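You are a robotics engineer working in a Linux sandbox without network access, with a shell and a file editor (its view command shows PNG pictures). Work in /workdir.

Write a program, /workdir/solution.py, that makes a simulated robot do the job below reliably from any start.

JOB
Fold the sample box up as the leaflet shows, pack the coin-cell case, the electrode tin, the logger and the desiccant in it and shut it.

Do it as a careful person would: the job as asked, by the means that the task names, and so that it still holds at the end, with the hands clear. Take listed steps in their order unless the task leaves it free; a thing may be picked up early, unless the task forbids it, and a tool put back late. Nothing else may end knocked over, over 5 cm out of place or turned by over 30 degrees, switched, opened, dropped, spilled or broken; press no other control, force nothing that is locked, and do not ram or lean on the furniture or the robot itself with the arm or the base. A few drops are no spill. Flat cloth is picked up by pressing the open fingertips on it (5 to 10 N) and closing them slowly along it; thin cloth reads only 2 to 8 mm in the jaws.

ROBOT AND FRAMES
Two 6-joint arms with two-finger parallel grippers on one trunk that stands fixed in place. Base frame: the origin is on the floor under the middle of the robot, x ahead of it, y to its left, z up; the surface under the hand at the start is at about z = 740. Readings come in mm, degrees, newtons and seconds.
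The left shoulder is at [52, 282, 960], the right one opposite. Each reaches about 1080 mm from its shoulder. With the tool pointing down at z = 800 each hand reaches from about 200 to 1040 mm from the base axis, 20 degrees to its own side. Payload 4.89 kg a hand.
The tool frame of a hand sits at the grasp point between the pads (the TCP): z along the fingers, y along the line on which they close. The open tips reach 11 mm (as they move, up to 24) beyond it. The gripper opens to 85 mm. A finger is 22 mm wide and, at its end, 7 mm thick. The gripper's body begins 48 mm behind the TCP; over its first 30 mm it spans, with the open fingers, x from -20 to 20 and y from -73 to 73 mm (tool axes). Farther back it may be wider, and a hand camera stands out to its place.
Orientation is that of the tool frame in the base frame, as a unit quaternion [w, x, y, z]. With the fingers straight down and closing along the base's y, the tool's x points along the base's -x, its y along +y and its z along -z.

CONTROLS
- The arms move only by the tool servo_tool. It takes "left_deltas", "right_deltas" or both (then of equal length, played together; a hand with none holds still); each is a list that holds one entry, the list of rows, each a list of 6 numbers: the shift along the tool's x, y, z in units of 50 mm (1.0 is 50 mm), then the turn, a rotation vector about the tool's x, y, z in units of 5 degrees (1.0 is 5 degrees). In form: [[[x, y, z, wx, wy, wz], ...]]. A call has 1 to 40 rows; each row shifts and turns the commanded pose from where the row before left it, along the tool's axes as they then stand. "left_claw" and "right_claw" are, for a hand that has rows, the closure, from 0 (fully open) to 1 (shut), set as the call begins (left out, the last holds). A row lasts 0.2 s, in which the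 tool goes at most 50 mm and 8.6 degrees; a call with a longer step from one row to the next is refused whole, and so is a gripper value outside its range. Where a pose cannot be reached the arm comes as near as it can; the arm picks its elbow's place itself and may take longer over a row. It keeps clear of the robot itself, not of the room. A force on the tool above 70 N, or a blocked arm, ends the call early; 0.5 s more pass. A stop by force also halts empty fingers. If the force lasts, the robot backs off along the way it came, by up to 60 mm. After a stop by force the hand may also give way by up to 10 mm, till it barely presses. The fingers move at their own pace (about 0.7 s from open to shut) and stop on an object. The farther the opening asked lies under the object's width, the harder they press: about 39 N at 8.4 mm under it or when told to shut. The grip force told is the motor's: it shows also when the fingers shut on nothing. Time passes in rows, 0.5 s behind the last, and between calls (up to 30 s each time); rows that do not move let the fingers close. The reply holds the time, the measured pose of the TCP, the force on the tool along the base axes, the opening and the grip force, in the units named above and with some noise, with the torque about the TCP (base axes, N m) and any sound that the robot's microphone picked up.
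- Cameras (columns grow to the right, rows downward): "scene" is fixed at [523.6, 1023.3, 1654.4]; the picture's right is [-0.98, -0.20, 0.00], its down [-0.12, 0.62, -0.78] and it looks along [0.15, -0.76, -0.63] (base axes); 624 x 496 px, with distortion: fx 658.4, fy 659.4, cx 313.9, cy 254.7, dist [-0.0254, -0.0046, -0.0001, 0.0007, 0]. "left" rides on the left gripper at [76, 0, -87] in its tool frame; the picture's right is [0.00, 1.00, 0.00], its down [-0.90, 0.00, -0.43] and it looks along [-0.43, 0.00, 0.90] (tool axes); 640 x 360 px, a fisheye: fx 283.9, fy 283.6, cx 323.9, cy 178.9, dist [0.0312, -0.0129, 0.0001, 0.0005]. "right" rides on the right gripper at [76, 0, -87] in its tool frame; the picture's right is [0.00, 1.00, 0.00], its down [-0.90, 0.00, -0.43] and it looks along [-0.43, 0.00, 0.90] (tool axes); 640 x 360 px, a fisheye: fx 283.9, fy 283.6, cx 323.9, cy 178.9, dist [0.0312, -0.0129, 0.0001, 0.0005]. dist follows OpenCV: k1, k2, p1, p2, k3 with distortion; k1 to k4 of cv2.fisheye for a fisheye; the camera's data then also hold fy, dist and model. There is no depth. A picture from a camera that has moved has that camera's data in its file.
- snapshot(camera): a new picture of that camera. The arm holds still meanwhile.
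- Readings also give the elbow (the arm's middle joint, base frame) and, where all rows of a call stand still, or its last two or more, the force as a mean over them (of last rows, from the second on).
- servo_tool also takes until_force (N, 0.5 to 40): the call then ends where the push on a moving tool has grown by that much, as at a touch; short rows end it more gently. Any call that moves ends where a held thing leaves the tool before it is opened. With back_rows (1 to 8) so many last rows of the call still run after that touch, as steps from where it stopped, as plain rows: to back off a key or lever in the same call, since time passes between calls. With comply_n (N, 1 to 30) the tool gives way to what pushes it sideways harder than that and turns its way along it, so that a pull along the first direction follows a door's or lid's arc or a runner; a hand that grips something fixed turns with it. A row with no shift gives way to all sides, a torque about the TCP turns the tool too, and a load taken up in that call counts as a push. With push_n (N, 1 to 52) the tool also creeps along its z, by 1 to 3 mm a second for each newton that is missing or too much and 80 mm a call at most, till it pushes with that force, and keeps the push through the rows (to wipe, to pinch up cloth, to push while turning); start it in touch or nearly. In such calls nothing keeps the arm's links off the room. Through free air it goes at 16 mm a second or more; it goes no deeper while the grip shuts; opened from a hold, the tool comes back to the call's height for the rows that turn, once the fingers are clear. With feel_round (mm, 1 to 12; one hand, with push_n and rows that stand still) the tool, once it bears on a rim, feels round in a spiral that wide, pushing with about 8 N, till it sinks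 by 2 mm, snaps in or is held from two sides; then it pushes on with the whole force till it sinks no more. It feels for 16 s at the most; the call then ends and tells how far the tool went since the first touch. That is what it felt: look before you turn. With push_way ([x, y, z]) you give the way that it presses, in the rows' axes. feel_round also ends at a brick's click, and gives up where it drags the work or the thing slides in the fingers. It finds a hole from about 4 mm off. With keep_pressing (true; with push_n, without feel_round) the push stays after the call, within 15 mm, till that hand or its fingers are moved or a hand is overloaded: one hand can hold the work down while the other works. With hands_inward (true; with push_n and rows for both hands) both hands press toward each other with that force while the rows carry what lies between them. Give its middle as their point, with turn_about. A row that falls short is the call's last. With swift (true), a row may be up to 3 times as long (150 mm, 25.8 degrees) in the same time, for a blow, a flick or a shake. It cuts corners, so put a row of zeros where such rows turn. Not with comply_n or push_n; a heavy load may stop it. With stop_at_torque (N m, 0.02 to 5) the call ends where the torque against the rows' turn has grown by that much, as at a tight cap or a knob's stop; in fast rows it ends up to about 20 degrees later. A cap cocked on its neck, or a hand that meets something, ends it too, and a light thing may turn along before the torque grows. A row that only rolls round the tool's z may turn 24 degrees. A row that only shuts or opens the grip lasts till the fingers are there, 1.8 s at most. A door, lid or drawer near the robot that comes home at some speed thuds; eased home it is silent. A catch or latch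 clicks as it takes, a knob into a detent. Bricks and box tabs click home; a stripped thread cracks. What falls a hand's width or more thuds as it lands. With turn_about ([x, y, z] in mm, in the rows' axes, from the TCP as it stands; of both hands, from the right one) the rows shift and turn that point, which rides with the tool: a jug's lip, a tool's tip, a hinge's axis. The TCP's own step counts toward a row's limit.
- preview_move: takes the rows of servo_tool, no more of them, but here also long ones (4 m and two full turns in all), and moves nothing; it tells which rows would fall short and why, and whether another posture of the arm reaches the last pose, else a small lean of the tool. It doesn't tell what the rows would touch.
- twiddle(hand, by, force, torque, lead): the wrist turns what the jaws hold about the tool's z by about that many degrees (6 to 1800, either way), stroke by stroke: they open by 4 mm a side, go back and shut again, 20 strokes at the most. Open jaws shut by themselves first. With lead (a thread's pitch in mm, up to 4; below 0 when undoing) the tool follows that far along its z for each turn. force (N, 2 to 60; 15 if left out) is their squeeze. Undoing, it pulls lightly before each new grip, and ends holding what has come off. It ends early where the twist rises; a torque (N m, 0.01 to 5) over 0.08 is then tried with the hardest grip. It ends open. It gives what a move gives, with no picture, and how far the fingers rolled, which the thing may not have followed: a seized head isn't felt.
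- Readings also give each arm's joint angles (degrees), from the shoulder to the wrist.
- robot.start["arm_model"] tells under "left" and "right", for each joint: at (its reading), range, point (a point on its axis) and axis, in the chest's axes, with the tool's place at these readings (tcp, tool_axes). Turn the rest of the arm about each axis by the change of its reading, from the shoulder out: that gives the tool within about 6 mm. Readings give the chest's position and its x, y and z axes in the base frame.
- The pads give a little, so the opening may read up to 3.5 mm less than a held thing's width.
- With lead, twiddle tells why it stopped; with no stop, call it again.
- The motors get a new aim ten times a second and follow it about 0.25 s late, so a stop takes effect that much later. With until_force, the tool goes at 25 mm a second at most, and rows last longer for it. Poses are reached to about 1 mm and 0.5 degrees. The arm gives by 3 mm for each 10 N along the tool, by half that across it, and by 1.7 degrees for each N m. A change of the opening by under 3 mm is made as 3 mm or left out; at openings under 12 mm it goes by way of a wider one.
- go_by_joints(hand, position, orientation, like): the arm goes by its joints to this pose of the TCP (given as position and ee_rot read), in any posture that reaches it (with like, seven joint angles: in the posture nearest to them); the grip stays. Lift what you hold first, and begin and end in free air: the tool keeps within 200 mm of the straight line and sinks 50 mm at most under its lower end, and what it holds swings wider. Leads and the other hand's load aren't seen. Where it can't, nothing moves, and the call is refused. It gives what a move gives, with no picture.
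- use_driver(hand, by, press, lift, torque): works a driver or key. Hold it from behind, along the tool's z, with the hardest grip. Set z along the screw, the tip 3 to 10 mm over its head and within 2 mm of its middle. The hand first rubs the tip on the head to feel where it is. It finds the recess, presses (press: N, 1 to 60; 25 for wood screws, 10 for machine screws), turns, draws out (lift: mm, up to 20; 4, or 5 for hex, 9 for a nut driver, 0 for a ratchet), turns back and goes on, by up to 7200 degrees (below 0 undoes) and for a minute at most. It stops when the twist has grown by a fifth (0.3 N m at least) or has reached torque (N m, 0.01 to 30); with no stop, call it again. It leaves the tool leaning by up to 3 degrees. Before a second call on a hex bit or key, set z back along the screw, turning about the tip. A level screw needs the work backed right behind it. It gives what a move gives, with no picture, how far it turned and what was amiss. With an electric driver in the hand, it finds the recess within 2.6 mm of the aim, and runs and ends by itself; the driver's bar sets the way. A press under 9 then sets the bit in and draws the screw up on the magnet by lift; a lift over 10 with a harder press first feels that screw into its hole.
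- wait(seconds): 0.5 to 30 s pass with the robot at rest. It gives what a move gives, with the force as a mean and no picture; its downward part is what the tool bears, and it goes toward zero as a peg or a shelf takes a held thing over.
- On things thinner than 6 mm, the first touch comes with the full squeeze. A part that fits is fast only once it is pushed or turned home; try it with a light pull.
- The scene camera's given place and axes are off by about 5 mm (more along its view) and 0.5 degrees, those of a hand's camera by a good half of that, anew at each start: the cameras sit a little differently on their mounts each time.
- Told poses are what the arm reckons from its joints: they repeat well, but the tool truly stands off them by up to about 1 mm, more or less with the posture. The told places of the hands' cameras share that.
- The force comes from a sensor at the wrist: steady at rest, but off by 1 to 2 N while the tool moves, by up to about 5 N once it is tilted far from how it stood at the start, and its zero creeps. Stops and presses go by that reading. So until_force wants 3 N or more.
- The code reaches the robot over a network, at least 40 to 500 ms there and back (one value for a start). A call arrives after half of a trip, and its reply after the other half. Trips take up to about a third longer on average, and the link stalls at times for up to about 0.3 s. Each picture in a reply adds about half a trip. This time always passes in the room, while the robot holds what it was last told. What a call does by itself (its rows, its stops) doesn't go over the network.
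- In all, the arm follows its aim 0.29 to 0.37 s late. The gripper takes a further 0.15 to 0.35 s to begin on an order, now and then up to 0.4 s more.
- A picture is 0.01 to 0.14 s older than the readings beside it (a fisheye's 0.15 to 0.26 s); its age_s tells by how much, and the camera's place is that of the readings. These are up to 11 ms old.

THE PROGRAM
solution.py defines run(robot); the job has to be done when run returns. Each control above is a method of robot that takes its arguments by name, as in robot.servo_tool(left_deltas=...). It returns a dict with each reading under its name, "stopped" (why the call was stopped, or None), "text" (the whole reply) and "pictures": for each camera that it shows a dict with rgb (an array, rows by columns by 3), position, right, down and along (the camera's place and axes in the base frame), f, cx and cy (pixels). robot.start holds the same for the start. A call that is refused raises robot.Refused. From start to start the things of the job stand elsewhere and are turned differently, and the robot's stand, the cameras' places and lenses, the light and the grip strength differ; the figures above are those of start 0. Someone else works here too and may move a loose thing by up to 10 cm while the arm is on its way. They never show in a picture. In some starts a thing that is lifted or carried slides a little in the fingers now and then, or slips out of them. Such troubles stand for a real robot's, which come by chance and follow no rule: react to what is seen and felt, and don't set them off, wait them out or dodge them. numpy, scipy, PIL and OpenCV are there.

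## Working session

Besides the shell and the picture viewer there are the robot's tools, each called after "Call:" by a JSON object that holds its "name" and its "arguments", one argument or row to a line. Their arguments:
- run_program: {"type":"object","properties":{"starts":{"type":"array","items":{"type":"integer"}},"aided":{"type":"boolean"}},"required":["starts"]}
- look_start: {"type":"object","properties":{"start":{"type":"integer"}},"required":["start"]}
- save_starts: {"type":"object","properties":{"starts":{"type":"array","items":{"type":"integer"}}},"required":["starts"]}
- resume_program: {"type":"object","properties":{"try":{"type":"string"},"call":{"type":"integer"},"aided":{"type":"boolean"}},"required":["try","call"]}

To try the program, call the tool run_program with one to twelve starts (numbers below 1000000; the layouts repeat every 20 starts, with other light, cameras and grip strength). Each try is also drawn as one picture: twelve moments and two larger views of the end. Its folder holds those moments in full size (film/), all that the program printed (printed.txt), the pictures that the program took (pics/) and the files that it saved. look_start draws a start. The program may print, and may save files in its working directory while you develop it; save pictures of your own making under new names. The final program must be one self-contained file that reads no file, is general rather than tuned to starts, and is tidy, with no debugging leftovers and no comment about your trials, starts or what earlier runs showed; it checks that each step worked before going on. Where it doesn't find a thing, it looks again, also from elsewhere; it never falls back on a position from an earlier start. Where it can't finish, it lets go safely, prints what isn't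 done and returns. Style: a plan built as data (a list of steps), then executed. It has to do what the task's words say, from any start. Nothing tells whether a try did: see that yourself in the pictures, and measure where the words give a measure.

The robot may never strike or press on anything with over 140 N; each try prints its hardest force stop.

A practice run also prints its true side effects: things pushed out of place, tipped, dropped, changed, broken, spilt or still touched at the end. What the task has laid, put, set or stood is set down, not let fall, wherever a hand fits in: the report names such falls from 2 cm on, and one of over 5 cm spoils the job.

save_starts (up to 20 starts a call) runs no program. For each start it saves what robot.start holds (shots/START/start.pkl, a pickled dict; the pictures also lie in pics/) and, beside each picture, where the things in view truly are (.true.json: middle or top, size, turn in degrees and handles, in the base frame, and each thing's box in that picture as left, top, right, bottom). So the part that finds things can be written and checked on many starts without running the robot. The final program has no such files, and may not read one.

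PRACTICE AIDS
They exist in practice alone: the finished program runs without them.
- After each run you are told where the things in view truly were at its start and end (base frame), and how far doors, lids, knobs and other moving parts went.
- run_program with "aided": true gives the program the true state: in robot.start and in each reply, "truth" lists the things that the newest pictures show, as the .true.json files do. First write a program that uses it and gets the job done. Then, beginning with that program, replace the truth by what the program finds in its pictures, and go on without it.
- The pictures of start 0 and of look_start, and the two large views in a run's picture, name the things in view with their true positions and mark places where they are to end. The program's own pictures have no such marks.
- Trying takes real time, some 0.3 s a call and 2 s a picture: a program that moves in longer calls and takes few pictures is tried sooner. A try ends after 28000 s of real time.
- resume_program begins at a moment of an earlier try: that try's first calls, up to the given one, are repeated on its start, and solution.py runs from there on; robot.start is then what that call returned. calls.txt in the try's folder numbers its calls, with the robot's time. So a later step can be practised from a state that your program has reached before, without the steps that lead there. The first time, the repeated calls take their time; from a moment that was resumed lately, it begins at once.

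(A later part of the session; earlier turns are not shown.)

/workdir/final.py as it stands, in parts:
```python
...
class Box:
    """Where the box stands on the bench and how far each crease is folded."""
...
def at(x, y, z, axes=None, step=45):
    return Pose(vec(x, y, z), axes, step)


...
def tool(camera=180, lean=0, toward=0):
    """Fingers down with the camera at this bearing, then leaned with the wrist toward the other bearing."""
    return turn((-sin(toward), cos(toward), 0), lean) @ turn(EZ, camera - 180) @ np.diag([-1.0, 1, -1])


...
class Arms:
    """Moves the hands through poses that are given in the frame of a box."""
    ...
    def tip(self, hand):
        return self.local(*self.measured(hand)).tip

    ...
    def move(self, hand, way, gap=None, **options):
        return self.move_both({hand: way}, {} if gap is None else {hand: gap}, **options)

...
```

Call:
{"name": "resume_program", "arguments": {
  "try": "058_start116",
  "call": 80
}}

```text
start 116: the program ran to its end; ended at 187 s after 3 calls; force stops 1, the hardest at 70 N; side effects: sample box is still touched; sample box right back ear is still touched; picture: runs/059_start116/film.png
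truly, at the start (base frame, mm): sample box middle [623.0, 8.0, 741.0], turned 25.0 degrees; coin-cell case middle [652.0, -409.0, 748.0], turned -141.0 degrees; sample box inside top [622.0, 9.0, 743.0], turned 25.0 degrees; electrode tin middle [480.0, -306.0, 749.0], turned 38.0 degrees; logger middle [650.0, 450.0, 748.0], turned 112.0 degrees; desiccant middle [577.0, 415.0, 748.0], turned 166.0 degrees; sample box right lid wing middle [616.0, 256.0, 741.0], turned to 0.0 degrees (shut 90.0, open 0.0); sample box right back ear middle [673.0, 158.0, 741.0], turned to 0.0 degrees (shut 90.0, open 0.0); leaflet middle [943.0, 189.0, 873.0], turned -76.0 degrees; sample box lid middle [527.0, 211.0, 741.0], turned to 0.0 degrees (shut 90.0, open 0.0); sample box left front ear middle [573.0, -143.0, 741.0], turned to -0.0 degrees (shut 90.0, open 0.0); sample box lid flap middle [483.0, 305.0, 741.0], turned to 0.0 degrees (shut 90.0, open 0.0); sample box back wall middle [574.0, 112.0, 741.0], turned to -0.0 degrees (shut 90.0, open 0.0); sample box right side middle [722.0, 55.0, 741.0], turned to 0.0 degrees (shut 90.0, open 0.0); sample box left side middle [524.0, -39.0, 741.0], turned to 0.0 degrees (shut 90.0, open 0.0); sample box wall top middle [684.0, -122.0, 741.0], turned to -0.0 degrees (shut 90.0, open 0.0)
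truly, at the end (base frame, mm): sample box middle [623.0, -21.0, 741.0], turned 2.0 degrees; sample box inside top [623.0, -19.0, 743.0], turned 2.0 degrees; electrode tin middle [480.0, -306.0, 749.0], turned 38.0 degrees; logger middle [650.0, 450.0, 748.0], turned 112.0 degrees; desiccant middle [577.0, 415.0, 748.0], turned 166.0 degrees; sample box right back ear middle [677.0, 74.0, 768.0], turned to 75.6 degrees (shut 90.0, open 0.0); sample box front wall middle [628.0, -136.0, 742.0], turned to 0.3 degrees (shut 90.0, open 0.0); sample box back wall middle [619.0, 94.0, 741.0], turned to 0.0 degrees (shut 90.0, open 0.0); sample box right side middle [708.0, -18.0, 767.0], turned to 87.9 degrees (shut 90.0, open 0.0); sample box left side middle [536.0, -24.0, 767.0], turned to 83.6 degrees (shut 90.0, open 0.0); sample box wall top middle [629.0, -165.0, 742.0], turned to -0.0 degrees (shut 90.0, open 0.0); sample box right front ear middle [729.0, -127.0, 766.0], turned to -35.5 degrees (shut 90.0, open 0.0); sample box left front ear middle [524.0, -135.0, 765.0], turned to -34.9 degrees (shut 90.0, open 0.0); sample box left back ear middle [561.0, 64.0, 770.0], turned to 87.5 degrees (shut 90.0, open 0.0); sample box inner wall middle [630.0, -193.0, 742.0], turned to -0.0 degrees (shut 90.0, open 0.0); sample box right lid wing middle [714.0, 210.0, 742.0], turned to 0.1 degrees (shut 90.0, open 0.0)
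truly, parts that move: sample box right lid wing turns from 90 (shut) to 0 (open) degrees: 0 at the start, 0 to 0.1 on the way, 0.1 at the end; sample box right back ear turns from 90 (shut) to 0 (open) degrees: 0 at the start, -68.2 to 76.3 on the way, 75.6 at the end; sample box lid turns from 90 (shut) to 0 (open) degrees: 0 at the start, 0 to 0 on the way, -0 at the end; sample box left front ear turns from 90 (shut) to 0 (open) degrees: -0 at the start, -67.4 to 0.1 on the way, -34.9 at the end; sample box lid flap turns from 90 (shut) to 0 (open) degrees: 0 at the start, 0 to 0 on the way, 0 at the end; sample box back wall turns from 90 (shut) to 0 (open) degrees: -0 at the start, -0 to 0.1 on the way, 0 at the end; sample box right side turns from 90 (shut) to 0 (open) degrees: 0 at the start, 0 to 157.8 on the way, 87.9 at the end; sample box left side turns from 90 (shut) to 0 (open) degrees: 0 at the start, 0 to 157.5 on the way, 83.6 at the end
time: 185.1
left_position: [681.1, 89.4, 782.9]
left_ee_rot: [0.007, -0.014, 1.0, 0.004]
left_contact_force: [1.2, 1.0, -0.4]
left_torque: [-0.06, 0.12, -0.01]
left_finger_gap: 0.0
left_grip_force: 30.6
left_joint angles: [17.3, 42.4, 0.0, 87.2, 130.2, 90.7, 19.0]
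left_elbow: [332.1, 327.9, 1274.3]
right_position: [626.3, -66.4, 765.0]
right_ee_rot: [-0.152, 0.703, -0.677, -0.156]
right_contact_force: [1.1, 0.8, 5.0]
right_torque: [0.06, 0.1, -0.01]
right_finger_gap: 56.5
right_grip_force: 0.8
right_joint angles: [11.3, 39.5, 0.0, 103.1, 147.0, 65.2, -79.9]
right_elbow: [324.2, -360.0, 1288.1]
left joints allow a turn about the tool's z of: [190.0, -150.0]
chest position: [-0.1, 0.6, 959.9]
chest axes: [[1.0, -0.0004, 0.0001], [0.0004, 1.0, -0.0006], [-0.0001, 0.0006, 1.0]]
stops so far: 1, the hardest at 70 N
stopped in row 8 (right hand): the force on the tool passed its limit at 70 N (the readings are from after the stop); the commanded pose is now the measured one
```

Call:
{"name": "resume_program", "arguments": {
  "try": "058_start116",
  "call": 79
}}

```text
start 116: the program ran to its end; ended at 185 s after 3 calls; force stops 0; side effects: sample box is still touched; picture: runs/060_start116/film.png
truly, at the start (base frame, mm): sample box middle [623.0, 8.0, 741.0], turned 25.0 degrees; coin-cell case middle [652.0, -409.0, 748.0], turned -141.0 degrees; sample box inside top [622.0, 9.0, 743.0], turned 25.0 degrees; electrode tin middle [480.0, -306.0, 749.0], turned 38.0 degrees; logger middle [650.0, 450.0, 748.0], turned 112.0 degrees; desiccant middle [577.0, 415.0, 748.0], turned 166.0 degrees; sample box right lid wing middle [616.0, 256.0, 741.0], turned to 0.0 degrees (shut 90.0, open 0.0); sample box right back ear middle [673.0, 158.0, 741.0], turned to 0.0 degrees (shut 90.0, open 0.0); leaflet middle [943.0, 189.0, 873.0], turned -76.0 degrees; sample box lid middle [527.0, 211.0, 741.0], turned to 0.0 degrees (shut 90.0, open 0.0); sample box left front ear middle [573.0, -143.0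, 741.0], turned to -0.0 degrees (shut 90.0, open 0.0); sample box lid flap middle [483.0, 305.0, 741.0], turned to 0.0 degrees (shut 90.0, open 0.0); sample box back wall middle [574.0, 112.0, 741.0], turned to -0.0 degrees (shut 90.0, open 0.0); sample box right side middle [722.0, 55.0, 741.0], turned to 0.0 degrees (shut 90.0, open 0.0); sample box left side middle [524.0, -39.0, 741.0], turned to 0.0 degrees (shut 90.0, open 0.0); sample box wall top middle [684.0, -122.0, 741.0], turned to -0.0 degrees (shut 90.0, open 0.0)
truly, at the end (base frame, mm): sample box middle [625.0, -20.0, 741.0], turned 1.0 degrees; sample box inside top [625.0, -18.0, 743.0], turned 1.0 degrees; electrode tin middle [480.0, -306.0, 749.0], turned 38.0 degrees; logger middle [650.0, 450.0, 748.0], turned 112.0 degrees; desiccant middle [577.0, 415.0, 748.0], turned 166.0 degrees; sample box front wall middle [628.0, -134.0, 742.0], turned to 0.1 degrees (shut 90.0, open 0.0); sample box right back ear middle [723.0, 92.0, 767.0], turned to -35.5 degrees (shut 90.0, open 0.0); sample box right side middle [709.0, -17.0, 767.0], turned to 89.8 degrees (shut 90.0, open 0.0); sample box left side middle [538.0, -22.0, 767.0], turned to 83.6 degrees (shut 90.0, open 0.0); sample box wall top middle [628.0, -163.0, 742.0], turned to -0.0 degrees (shut 90.0, open 0.0); sample box right front ear middle [729.0, -127.0, 767.0], turned to -35.5 degrees (shut 90.0, open 0.0); sample box left front ear middle [524.0, -132.0, 765.0], turned to -34.9 degrees (shut 90.0, open 0.0); sample box inner wall middle [629.0, -192.0, 742.0], turned to -0.0 degrees (shut 90.0, open 0.0); sample box left back ear middle [564.0, 66.0, 770.0], turned to 87.6 degrees (shut 90.0, open 0.0); sample box right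 lid wing middle [719.0, 210.0, 742.0], turned to 0.1 degrees (shut 90.0, open 0.0); sample box back wall middle [622.0, 95.0, 741.0], turned to 0.0 degrees (shut 90.0, open 0.0)
truly, parts that move: sample box right lid wing turns from 90 (shut) to 0 (open) degrees: 0 at the start, 0 to 0.1 on the way, 0.1 at the end; sample box right back ear turns from 90 (shut) to 0 (open) degrees: 0 at the start, -68.2 to 0 on the way, -35.5 at the end; sample box lid turns from 90 (shut) to 0 (open) degrees: 0 at the start, 0 to 0 on the way, -0 at the end; sample box left front ear turns from 90 (shut) to 0 (open) degrees: -0 at the start, -67.4 to 0.1 on the way, -34.9 at the end; sample box lid flap turns from 90 (shut) to 0 (open) degrees: 0 at the start, 0 to 0 on the way, 0 at the end; sample box back wall turns from 90 (shut) to 0 (open) degrees: -0 at the start, -0 to 0.1 on the way, 0 at the end; sample box right side turns from 90 (shut) to 0 (open) degrees: 0 at the start, 0 to 157.8 on the way, 89.8 at the end; sample box left side turns from 90 (shut) to 0 (open) degrees: 0 at the start, 0 to 157.5 on the way, 83.6 at the end
time: 182.6
left_position: [758.4, 89.4, 839.3]
left_ee_rot: [0.002, -0.013, 1.0, 0.0]
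left_contact_force: [0.1, 0.2, -0.1]
left_torque: [-0.03, 0.02, 0.0]
left_finger_gap: 0.0
left_grip_force: 30.6
left_joint angles: [15.4, 46.6, 0.0, 69.4, 116.1, 90.0, 16.8]
left_elbow: [356.1, 331.9, 1252.3]
right_position: [626.8, -65.2, 763.7]
right_ee_rot: [-0.155, 0.698, -0.682, -0.155]
right_contact_force: [-2.3, -0.7, 37.5]
right_torque: [0.05, 0.52, 0.09]
right_finger_gap: 59.8
right_grip_force: 12.5
right_joint angles: [11.4, 39.8, 0.0, 103.2, 147.9, 65.1, -78.9]
right_elbow: [325.2, -359.0, 1287.1]
left joints allow a turn about the tool's z of: [190.0, -150.0]
right joints allow a turn about the tool's z of: [250.0, -90.0]
chest position: [-0.8, -0.1, 960.1]
chest axes: [[1.0, 0.0, 0.0008], [0.0, 1.0, -0.0001], [-0.0008, 0.0001, 1.0]]
```

```bash
cd /workdir; cp keep_054.py solution.py; cmp solution.py final.py && echo restored; python3 - <<'E'
import cv2,numpy as np,glob
rows=[]
for d in ('runs/060_start116/','runs/059_start116/'):
    fs=sorted(glob.glob(d+'pics/*.png'))[-3:]
    ims=[cv2.imread(f) for f in fs]
    ims=[cv2.resize(i,(int(i.shape[1]*400/i.shape[0]),400)) for i in ims if i is not None]
    rows.append(np.hstack(ims))
w=min(r.shape[1] for r in rows)
cv2.imwrite('pics/a.png',np.vstack([r[:,:w] for r in rows]))
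E
```

```text
restored
```

View /workdir/pics/a.png

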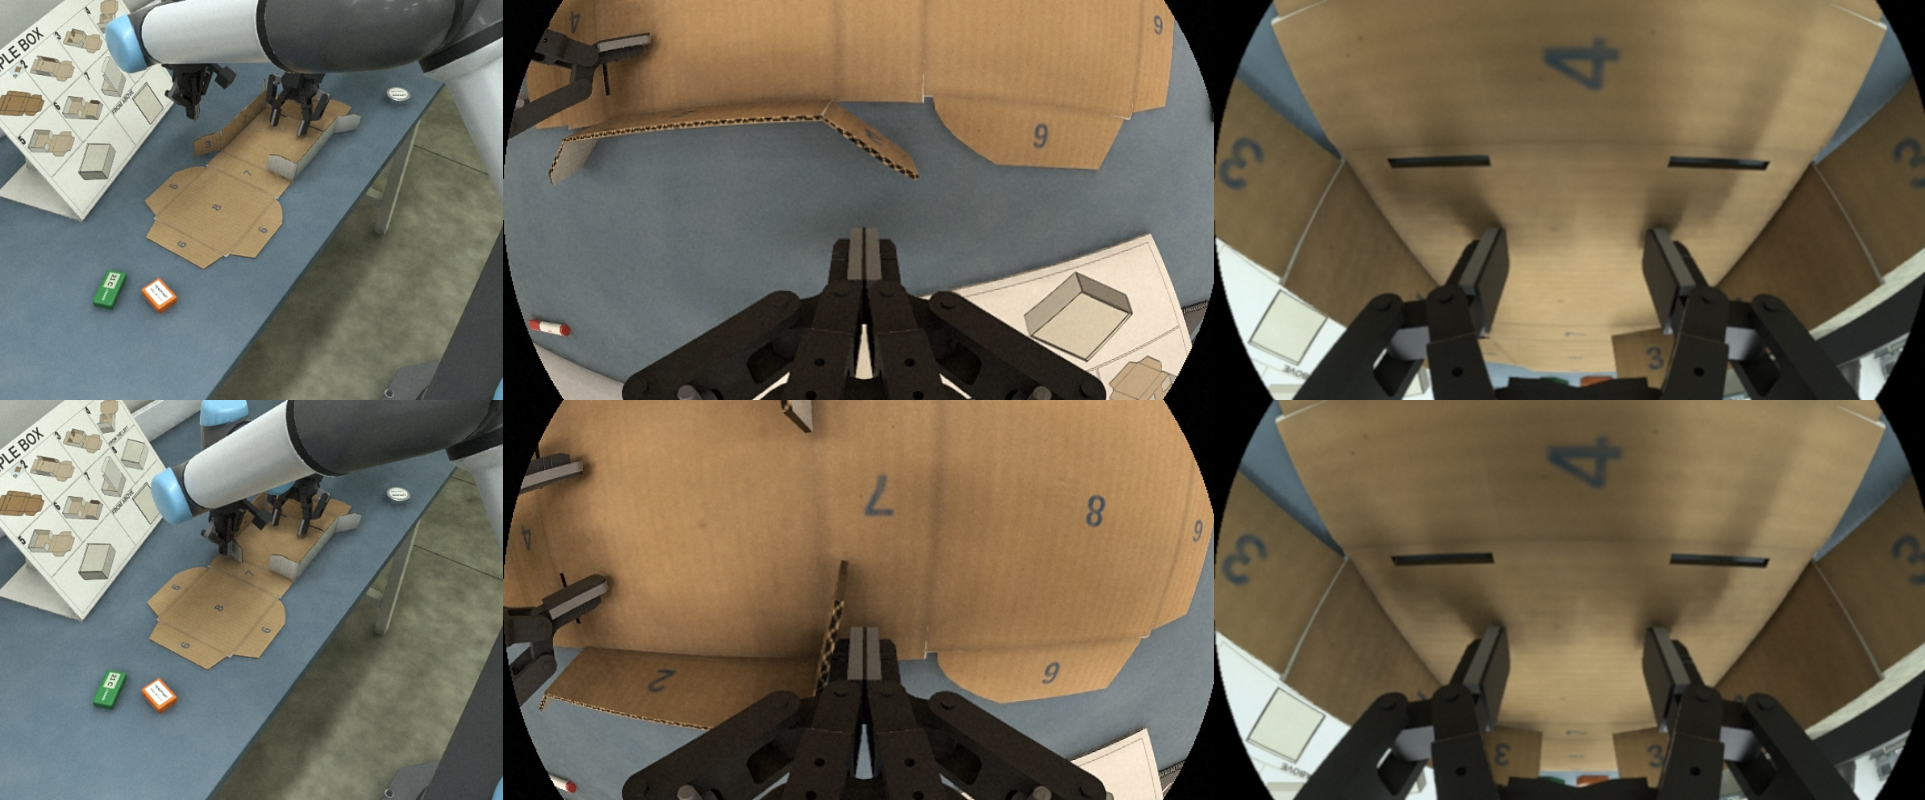

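```bash
cd /workdir; cp final.py solution.py; cat >> solution.py <<'E'


def run(robot):
    arms = Arms(robot)
    box = Box(625, -20, 1)
    arms.frame = box
    off = arms.tip("left") - (136, 106, 75)
    box = Box(625 + off[0], -20 + off[1], 1); arms.frame = box
    print(off, arms.tip("right"), box.mirror)
    def spot(x, y, z=17, step=45):
        return at(x, y, z, tool(), step)
    sweep = [spot(*xy) for xy in ((122, 124), (98, 128), (72, 124), (52, 106), (46, 80), (48, 62))]
    for p in [spot(136, 106, 46), spot(136, 106), *sweep, spot(58, 60), spot(58, 60), spot(58, 60)]:
        arms.move("left", [p])
        s = arms.state
        print(s["time"], arms.tip("left").round(1), "L", s["left_contact_force"], "R", s["right_contact_force"], s["right_torque"], s["right_finger_gap"], s["right_grip_force"], s["right_position"])
E
```

```text
(no output)
```

Call:
{"name": "resume_program", "arguments": {
  "try": "058_start116",
  "call": 79
}}

```text
start 116: the program ran to its end; ended at 199 s after 11 calls; force stops 0; side effects: sample box is still touched; sample box right back ear is still touched; picture: runs/061_start116/film.png
truly, at the start (base frame, mm): sample box middle [623.0, 8.0, 741.0], turned 25.0 degrees; coin-cell case middle [652.0, -409.0, 748.0], turned -141.0 degrees; sample box inside top [622.0, 9.0, 743.0], turned 25.0 degrees; electrode tin middle [480.0, -306.0, 749.0], turned 38.0 degrees; logger middle [650.0, 450.0, 748.0], turned 112.0 degrees; desiccant middle [577.0, 415.0, 748.0], turned 166.0 degrees; sample box right lid wing middle [616.0, 256.0, 741.0], turned to 0.0 degrees (shut 90.0, open 0.0); sample box right back ear middle [673.0, 158.0, 741.0], turned to 0.0 degrees (shut 90.0, open 0.0);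 leaflet middle [943.0, 189.0, 873.0], turned -76.0 degrees; sample box lid middle [527.0, 211.0, 741.0], turned to 0.0 degrees (shut 90.0, open 0.0); sample box left front ear middle [573.0, -143.0, 741.0], turned to -0.0 degrees (shut 90.0, open 0.0); sample box lid flap middle [483.0, 305.0, 741.0], turned to 0.0 degrees (shut 90.0, open 0.0); sample box back wall middle [574.0, 112.0, 741.0], turned to -0.0 degrees (shut 90.0, open 0.0); sample box right side middle [722.0, 55.0, 741.0], turned to 0.0 degrees (shut 90.0, open 0.0); sample box left side middle [524.0, -39.0, 741.0], turned to 0.0 degrees (shut 90.0, open 0.0); sample box wall top middle [684.0, -122.0, 741.0], turned to -0.0 degrees (shut 90.0, open 0.0)
truly, at the end (base frame, mm): sample box middle [625.0, -20.0, 741.0], turned 2.0 degrees; coin-cell case middle [652.0, -409.0, 748.0], turned -141.0 degrees; sample box inside top [625.0, -18.0, 743.0], turned 2.0 degrees; electrode tin middle [480.0, -306.0, 749.0], turned 38.0 degrees; logger middle [650.0, 450.0, 748.0], turned 112.0 degrees; desiccant middle [577.0, 415.0, 748.0], turned 166.0 degrees; sample box right back ear middle [698.0, 42.0, 768.0], turned to 153.8 degrees (shut 90.0, open 0.0); sample box right side middle [712.0, -17.0, 767.0], turned to 82.5 degrees (shut 90.0, open 0.0); sample box front wall middle [628.0, -135.0, 742.0], turned to 0.1 degrees (shut 90.0, open 0.0); sample box back wall middle [621.0, 95.0, 741.0], turned to 0.0 degrees (shut 90.0, open 0.0); sample box left side middle [538.0, -22.0, 767.0], turned to 83.6 degrees (shut 90.0, open 0.0); sample box wall top middle [629.0, -163.0, 742.0], turned to -0.0 degrees (shut 90.0, open 0.0); sample box left back ear middle [564.0, 65.0, 770.0], turned to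 87.5 degrees (shut 90.0, open 0.0); sample box right front ear middle [732.0, -126.0, 765.0], turned to -35.5 degrees (shut 90.0, open 0.0); sample box left front ear middle [524.0, -133.0, 765.0], turned to -34.9 degrees (shut 90.0, open 0.0); sample box inner wall middle [630.0, -192.0, 742.0], turned to -0.0 degrees (shut 90.0, open 0.0)
truly, parts that move: sample box right lid wing turns from 90 (shut) to 0 (open) degrees: 0 at the start, 0 to 0.1 on the way, 0.1 at the end; sample box right back ear turns from 90 (shut) to 0 (open) degrees: 0 at the start, -35.5 to 153.9 on the way, 153.8 at the end; sample box lid turns from 90 (shut) to 0 (open) degrees: 0 at the start, 0 to 0 on the way, 0 at the end; sample box left front ear turns from 90 (shut) to 0 (open) degrees: -0 at the start, -34.9 to -0 on the way, -34.9 at the end; sample box lid flap turns from 90 (shut) to 0 (open) degrees: 0 at the start, 0 to 0 on the way, 0 at the end; sample box back wall turns from 90 (shut) to 0 (open) degrees: -0 at the start, -0 to -0 on the way, 0 at the end; sample box right side turns from 90 (shut) to 0 (open) degrees: 0 at the start, 0 to 93.2 on the way, 82.5 at the end; sample box left side turns from 90 (shut) to 0 (open) degrees: 0 at the start, 0 to 83.6 on the way, 83.6 at the end
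[-0.61583357  1.05476285  0.50019037] [  1.66785026 -36.11157802   2.18631577] 1
183.9 [135.7 105.8  45.5] L [0.6, 0.2, 0.2] R [-2.5, -0.8, 37.1] [0.06, 0.49, 0.07] 59.8 11.9 [626.7, -65.2, 763.7]
185.2 [135.1 105.7  17.5] L [0.3, 0.0, -0.1] R [-2.6, -0.3, 37.4] [0.05, 0.51, 0.07] 59.8 12.2 [626.7, -65.2, 763.7]
187.4 [121.6 123.3  16.4] L [0.7, -0.4, -0.7] R [-2.5, -0.6, 37.3] [0.05, 0.48, 0.1] 59.8 12.2 [626.7, -65.2, 763.7]
188.8 [ 97.3 126.9  17.1] L [1.3, 0.1, -0.3] R [-2.5, -0.6, 37.4] [0.02, 0.49, 0.07] 59.8 12.2 [626.7, -65.2, 763.7]
190.1 [ 72.  123.8  16.4] L [2.2, 0.3, -0.3] R [-2.4, -0.4, 37.3] [0.01, 0.49, 0.1] 59.8 12.4 [626.8, -65.2, 763.7]
191.4 [ 51.6 106.   17. ] L [2.2, 2.3, 0.4] R [-3.4, -0.9, 36.7] [0.0, 0.44, 0.13] 59.8 12.3 [626.5, -65.4, 763.6]
193.6 [45.8 80.2 17.2] L [0.3, 0.7, -0.2] R [-3.2, -1.0, 37.3] [-0.03, 0.46, 0.18] 59.8 12.5 [626.5, -65.4, 763.7]
194.9 [47.4 62.3 17.2] L [-0.3, 0.9, -0.1] R [-3.0, -0.9, 37.1] [0.01, 0.45, 0.17] 59.8 12.4 [626.6, -65.4, 763.7]
196.3 [57.6 60.3 16.9] L [-0.3, -0.4, 0.4] R [-3.2, -0.9, 37.3] [-0.02, 0.46, 0.16] 59.8 12.8 [626.6, -65.4, 763.7]
197.6 [57.7 60.4 16.8] L [-0.4, -0.2, 0.1] R [-3.4, -1.0, 37.3] [-0.03, 0.42, 0.14] 59.8 12.8 [626.6, -65.4, 763.7]
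198.9 [57.7 60.4 16.8] L [-0.4, 0.0, 0.2] R [-3.3, -1.0, 37.0] [-0.01, 0.42, 0.13] 59.8 12.4 [626.6, -65.4, 763.7]
```

```bash
cd /workdir; cp keep_054.py solution.py; cmp solution.py final.py && echo restored
```

```text
restored
```

```bash
cd /workdir; cmp solution.py final.py && cmp solution.py runs/058_start110/solution.py && echo "same as tested"; python3 -m pyflakes solution.py; grep -nE "open\(|imread|imwrite|pickle|truth|np\.load|sleep|print\(" solution.py; grep -niE "trial|debug|earlier run|start [0-9]|TODO" solution.py; sed -n 1,30p solution.py
```

```text
same as tested
1377:        print(f"{name}: {trouble}")
1412:    print("Not done: " + "; ".join(step.name for step in left) if left else "The box is packed and shut.")
"""Folds the sample box as its leaflet shows, packs the four things and shuts the lid.

All work is laid out in the box's frame: the origin lies on the bench under the middle of the base, Y points to the
lid, X away from the robot and Z up. The hand at the lid's end is the back hand, the other one the front hand.
Lengths are in mm, angles in degrees, forces in N.
"""
from collections import namedtuple

import cv2
import numpy as np
from scipy.ndimage import binary_fill_holes, distance_transform_edt, label, map_coordinates
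from scipy.optimize import least_squares
from scipy.spatial import ConvexHull
from scipy.spatial.transform import Rotation

BENCH_Z = 740.0
CARD = 2.8
TIP = 23.8
EX, EY, EZ = np.eye(3)
HANDS = ("left", "right")


class Trouble(Exception):
    """A step did not go as it should."""


class Unseen(Trouble):
    """A thing is nowhere seen lying flat."""
python3.13: No module named pyflakes
```

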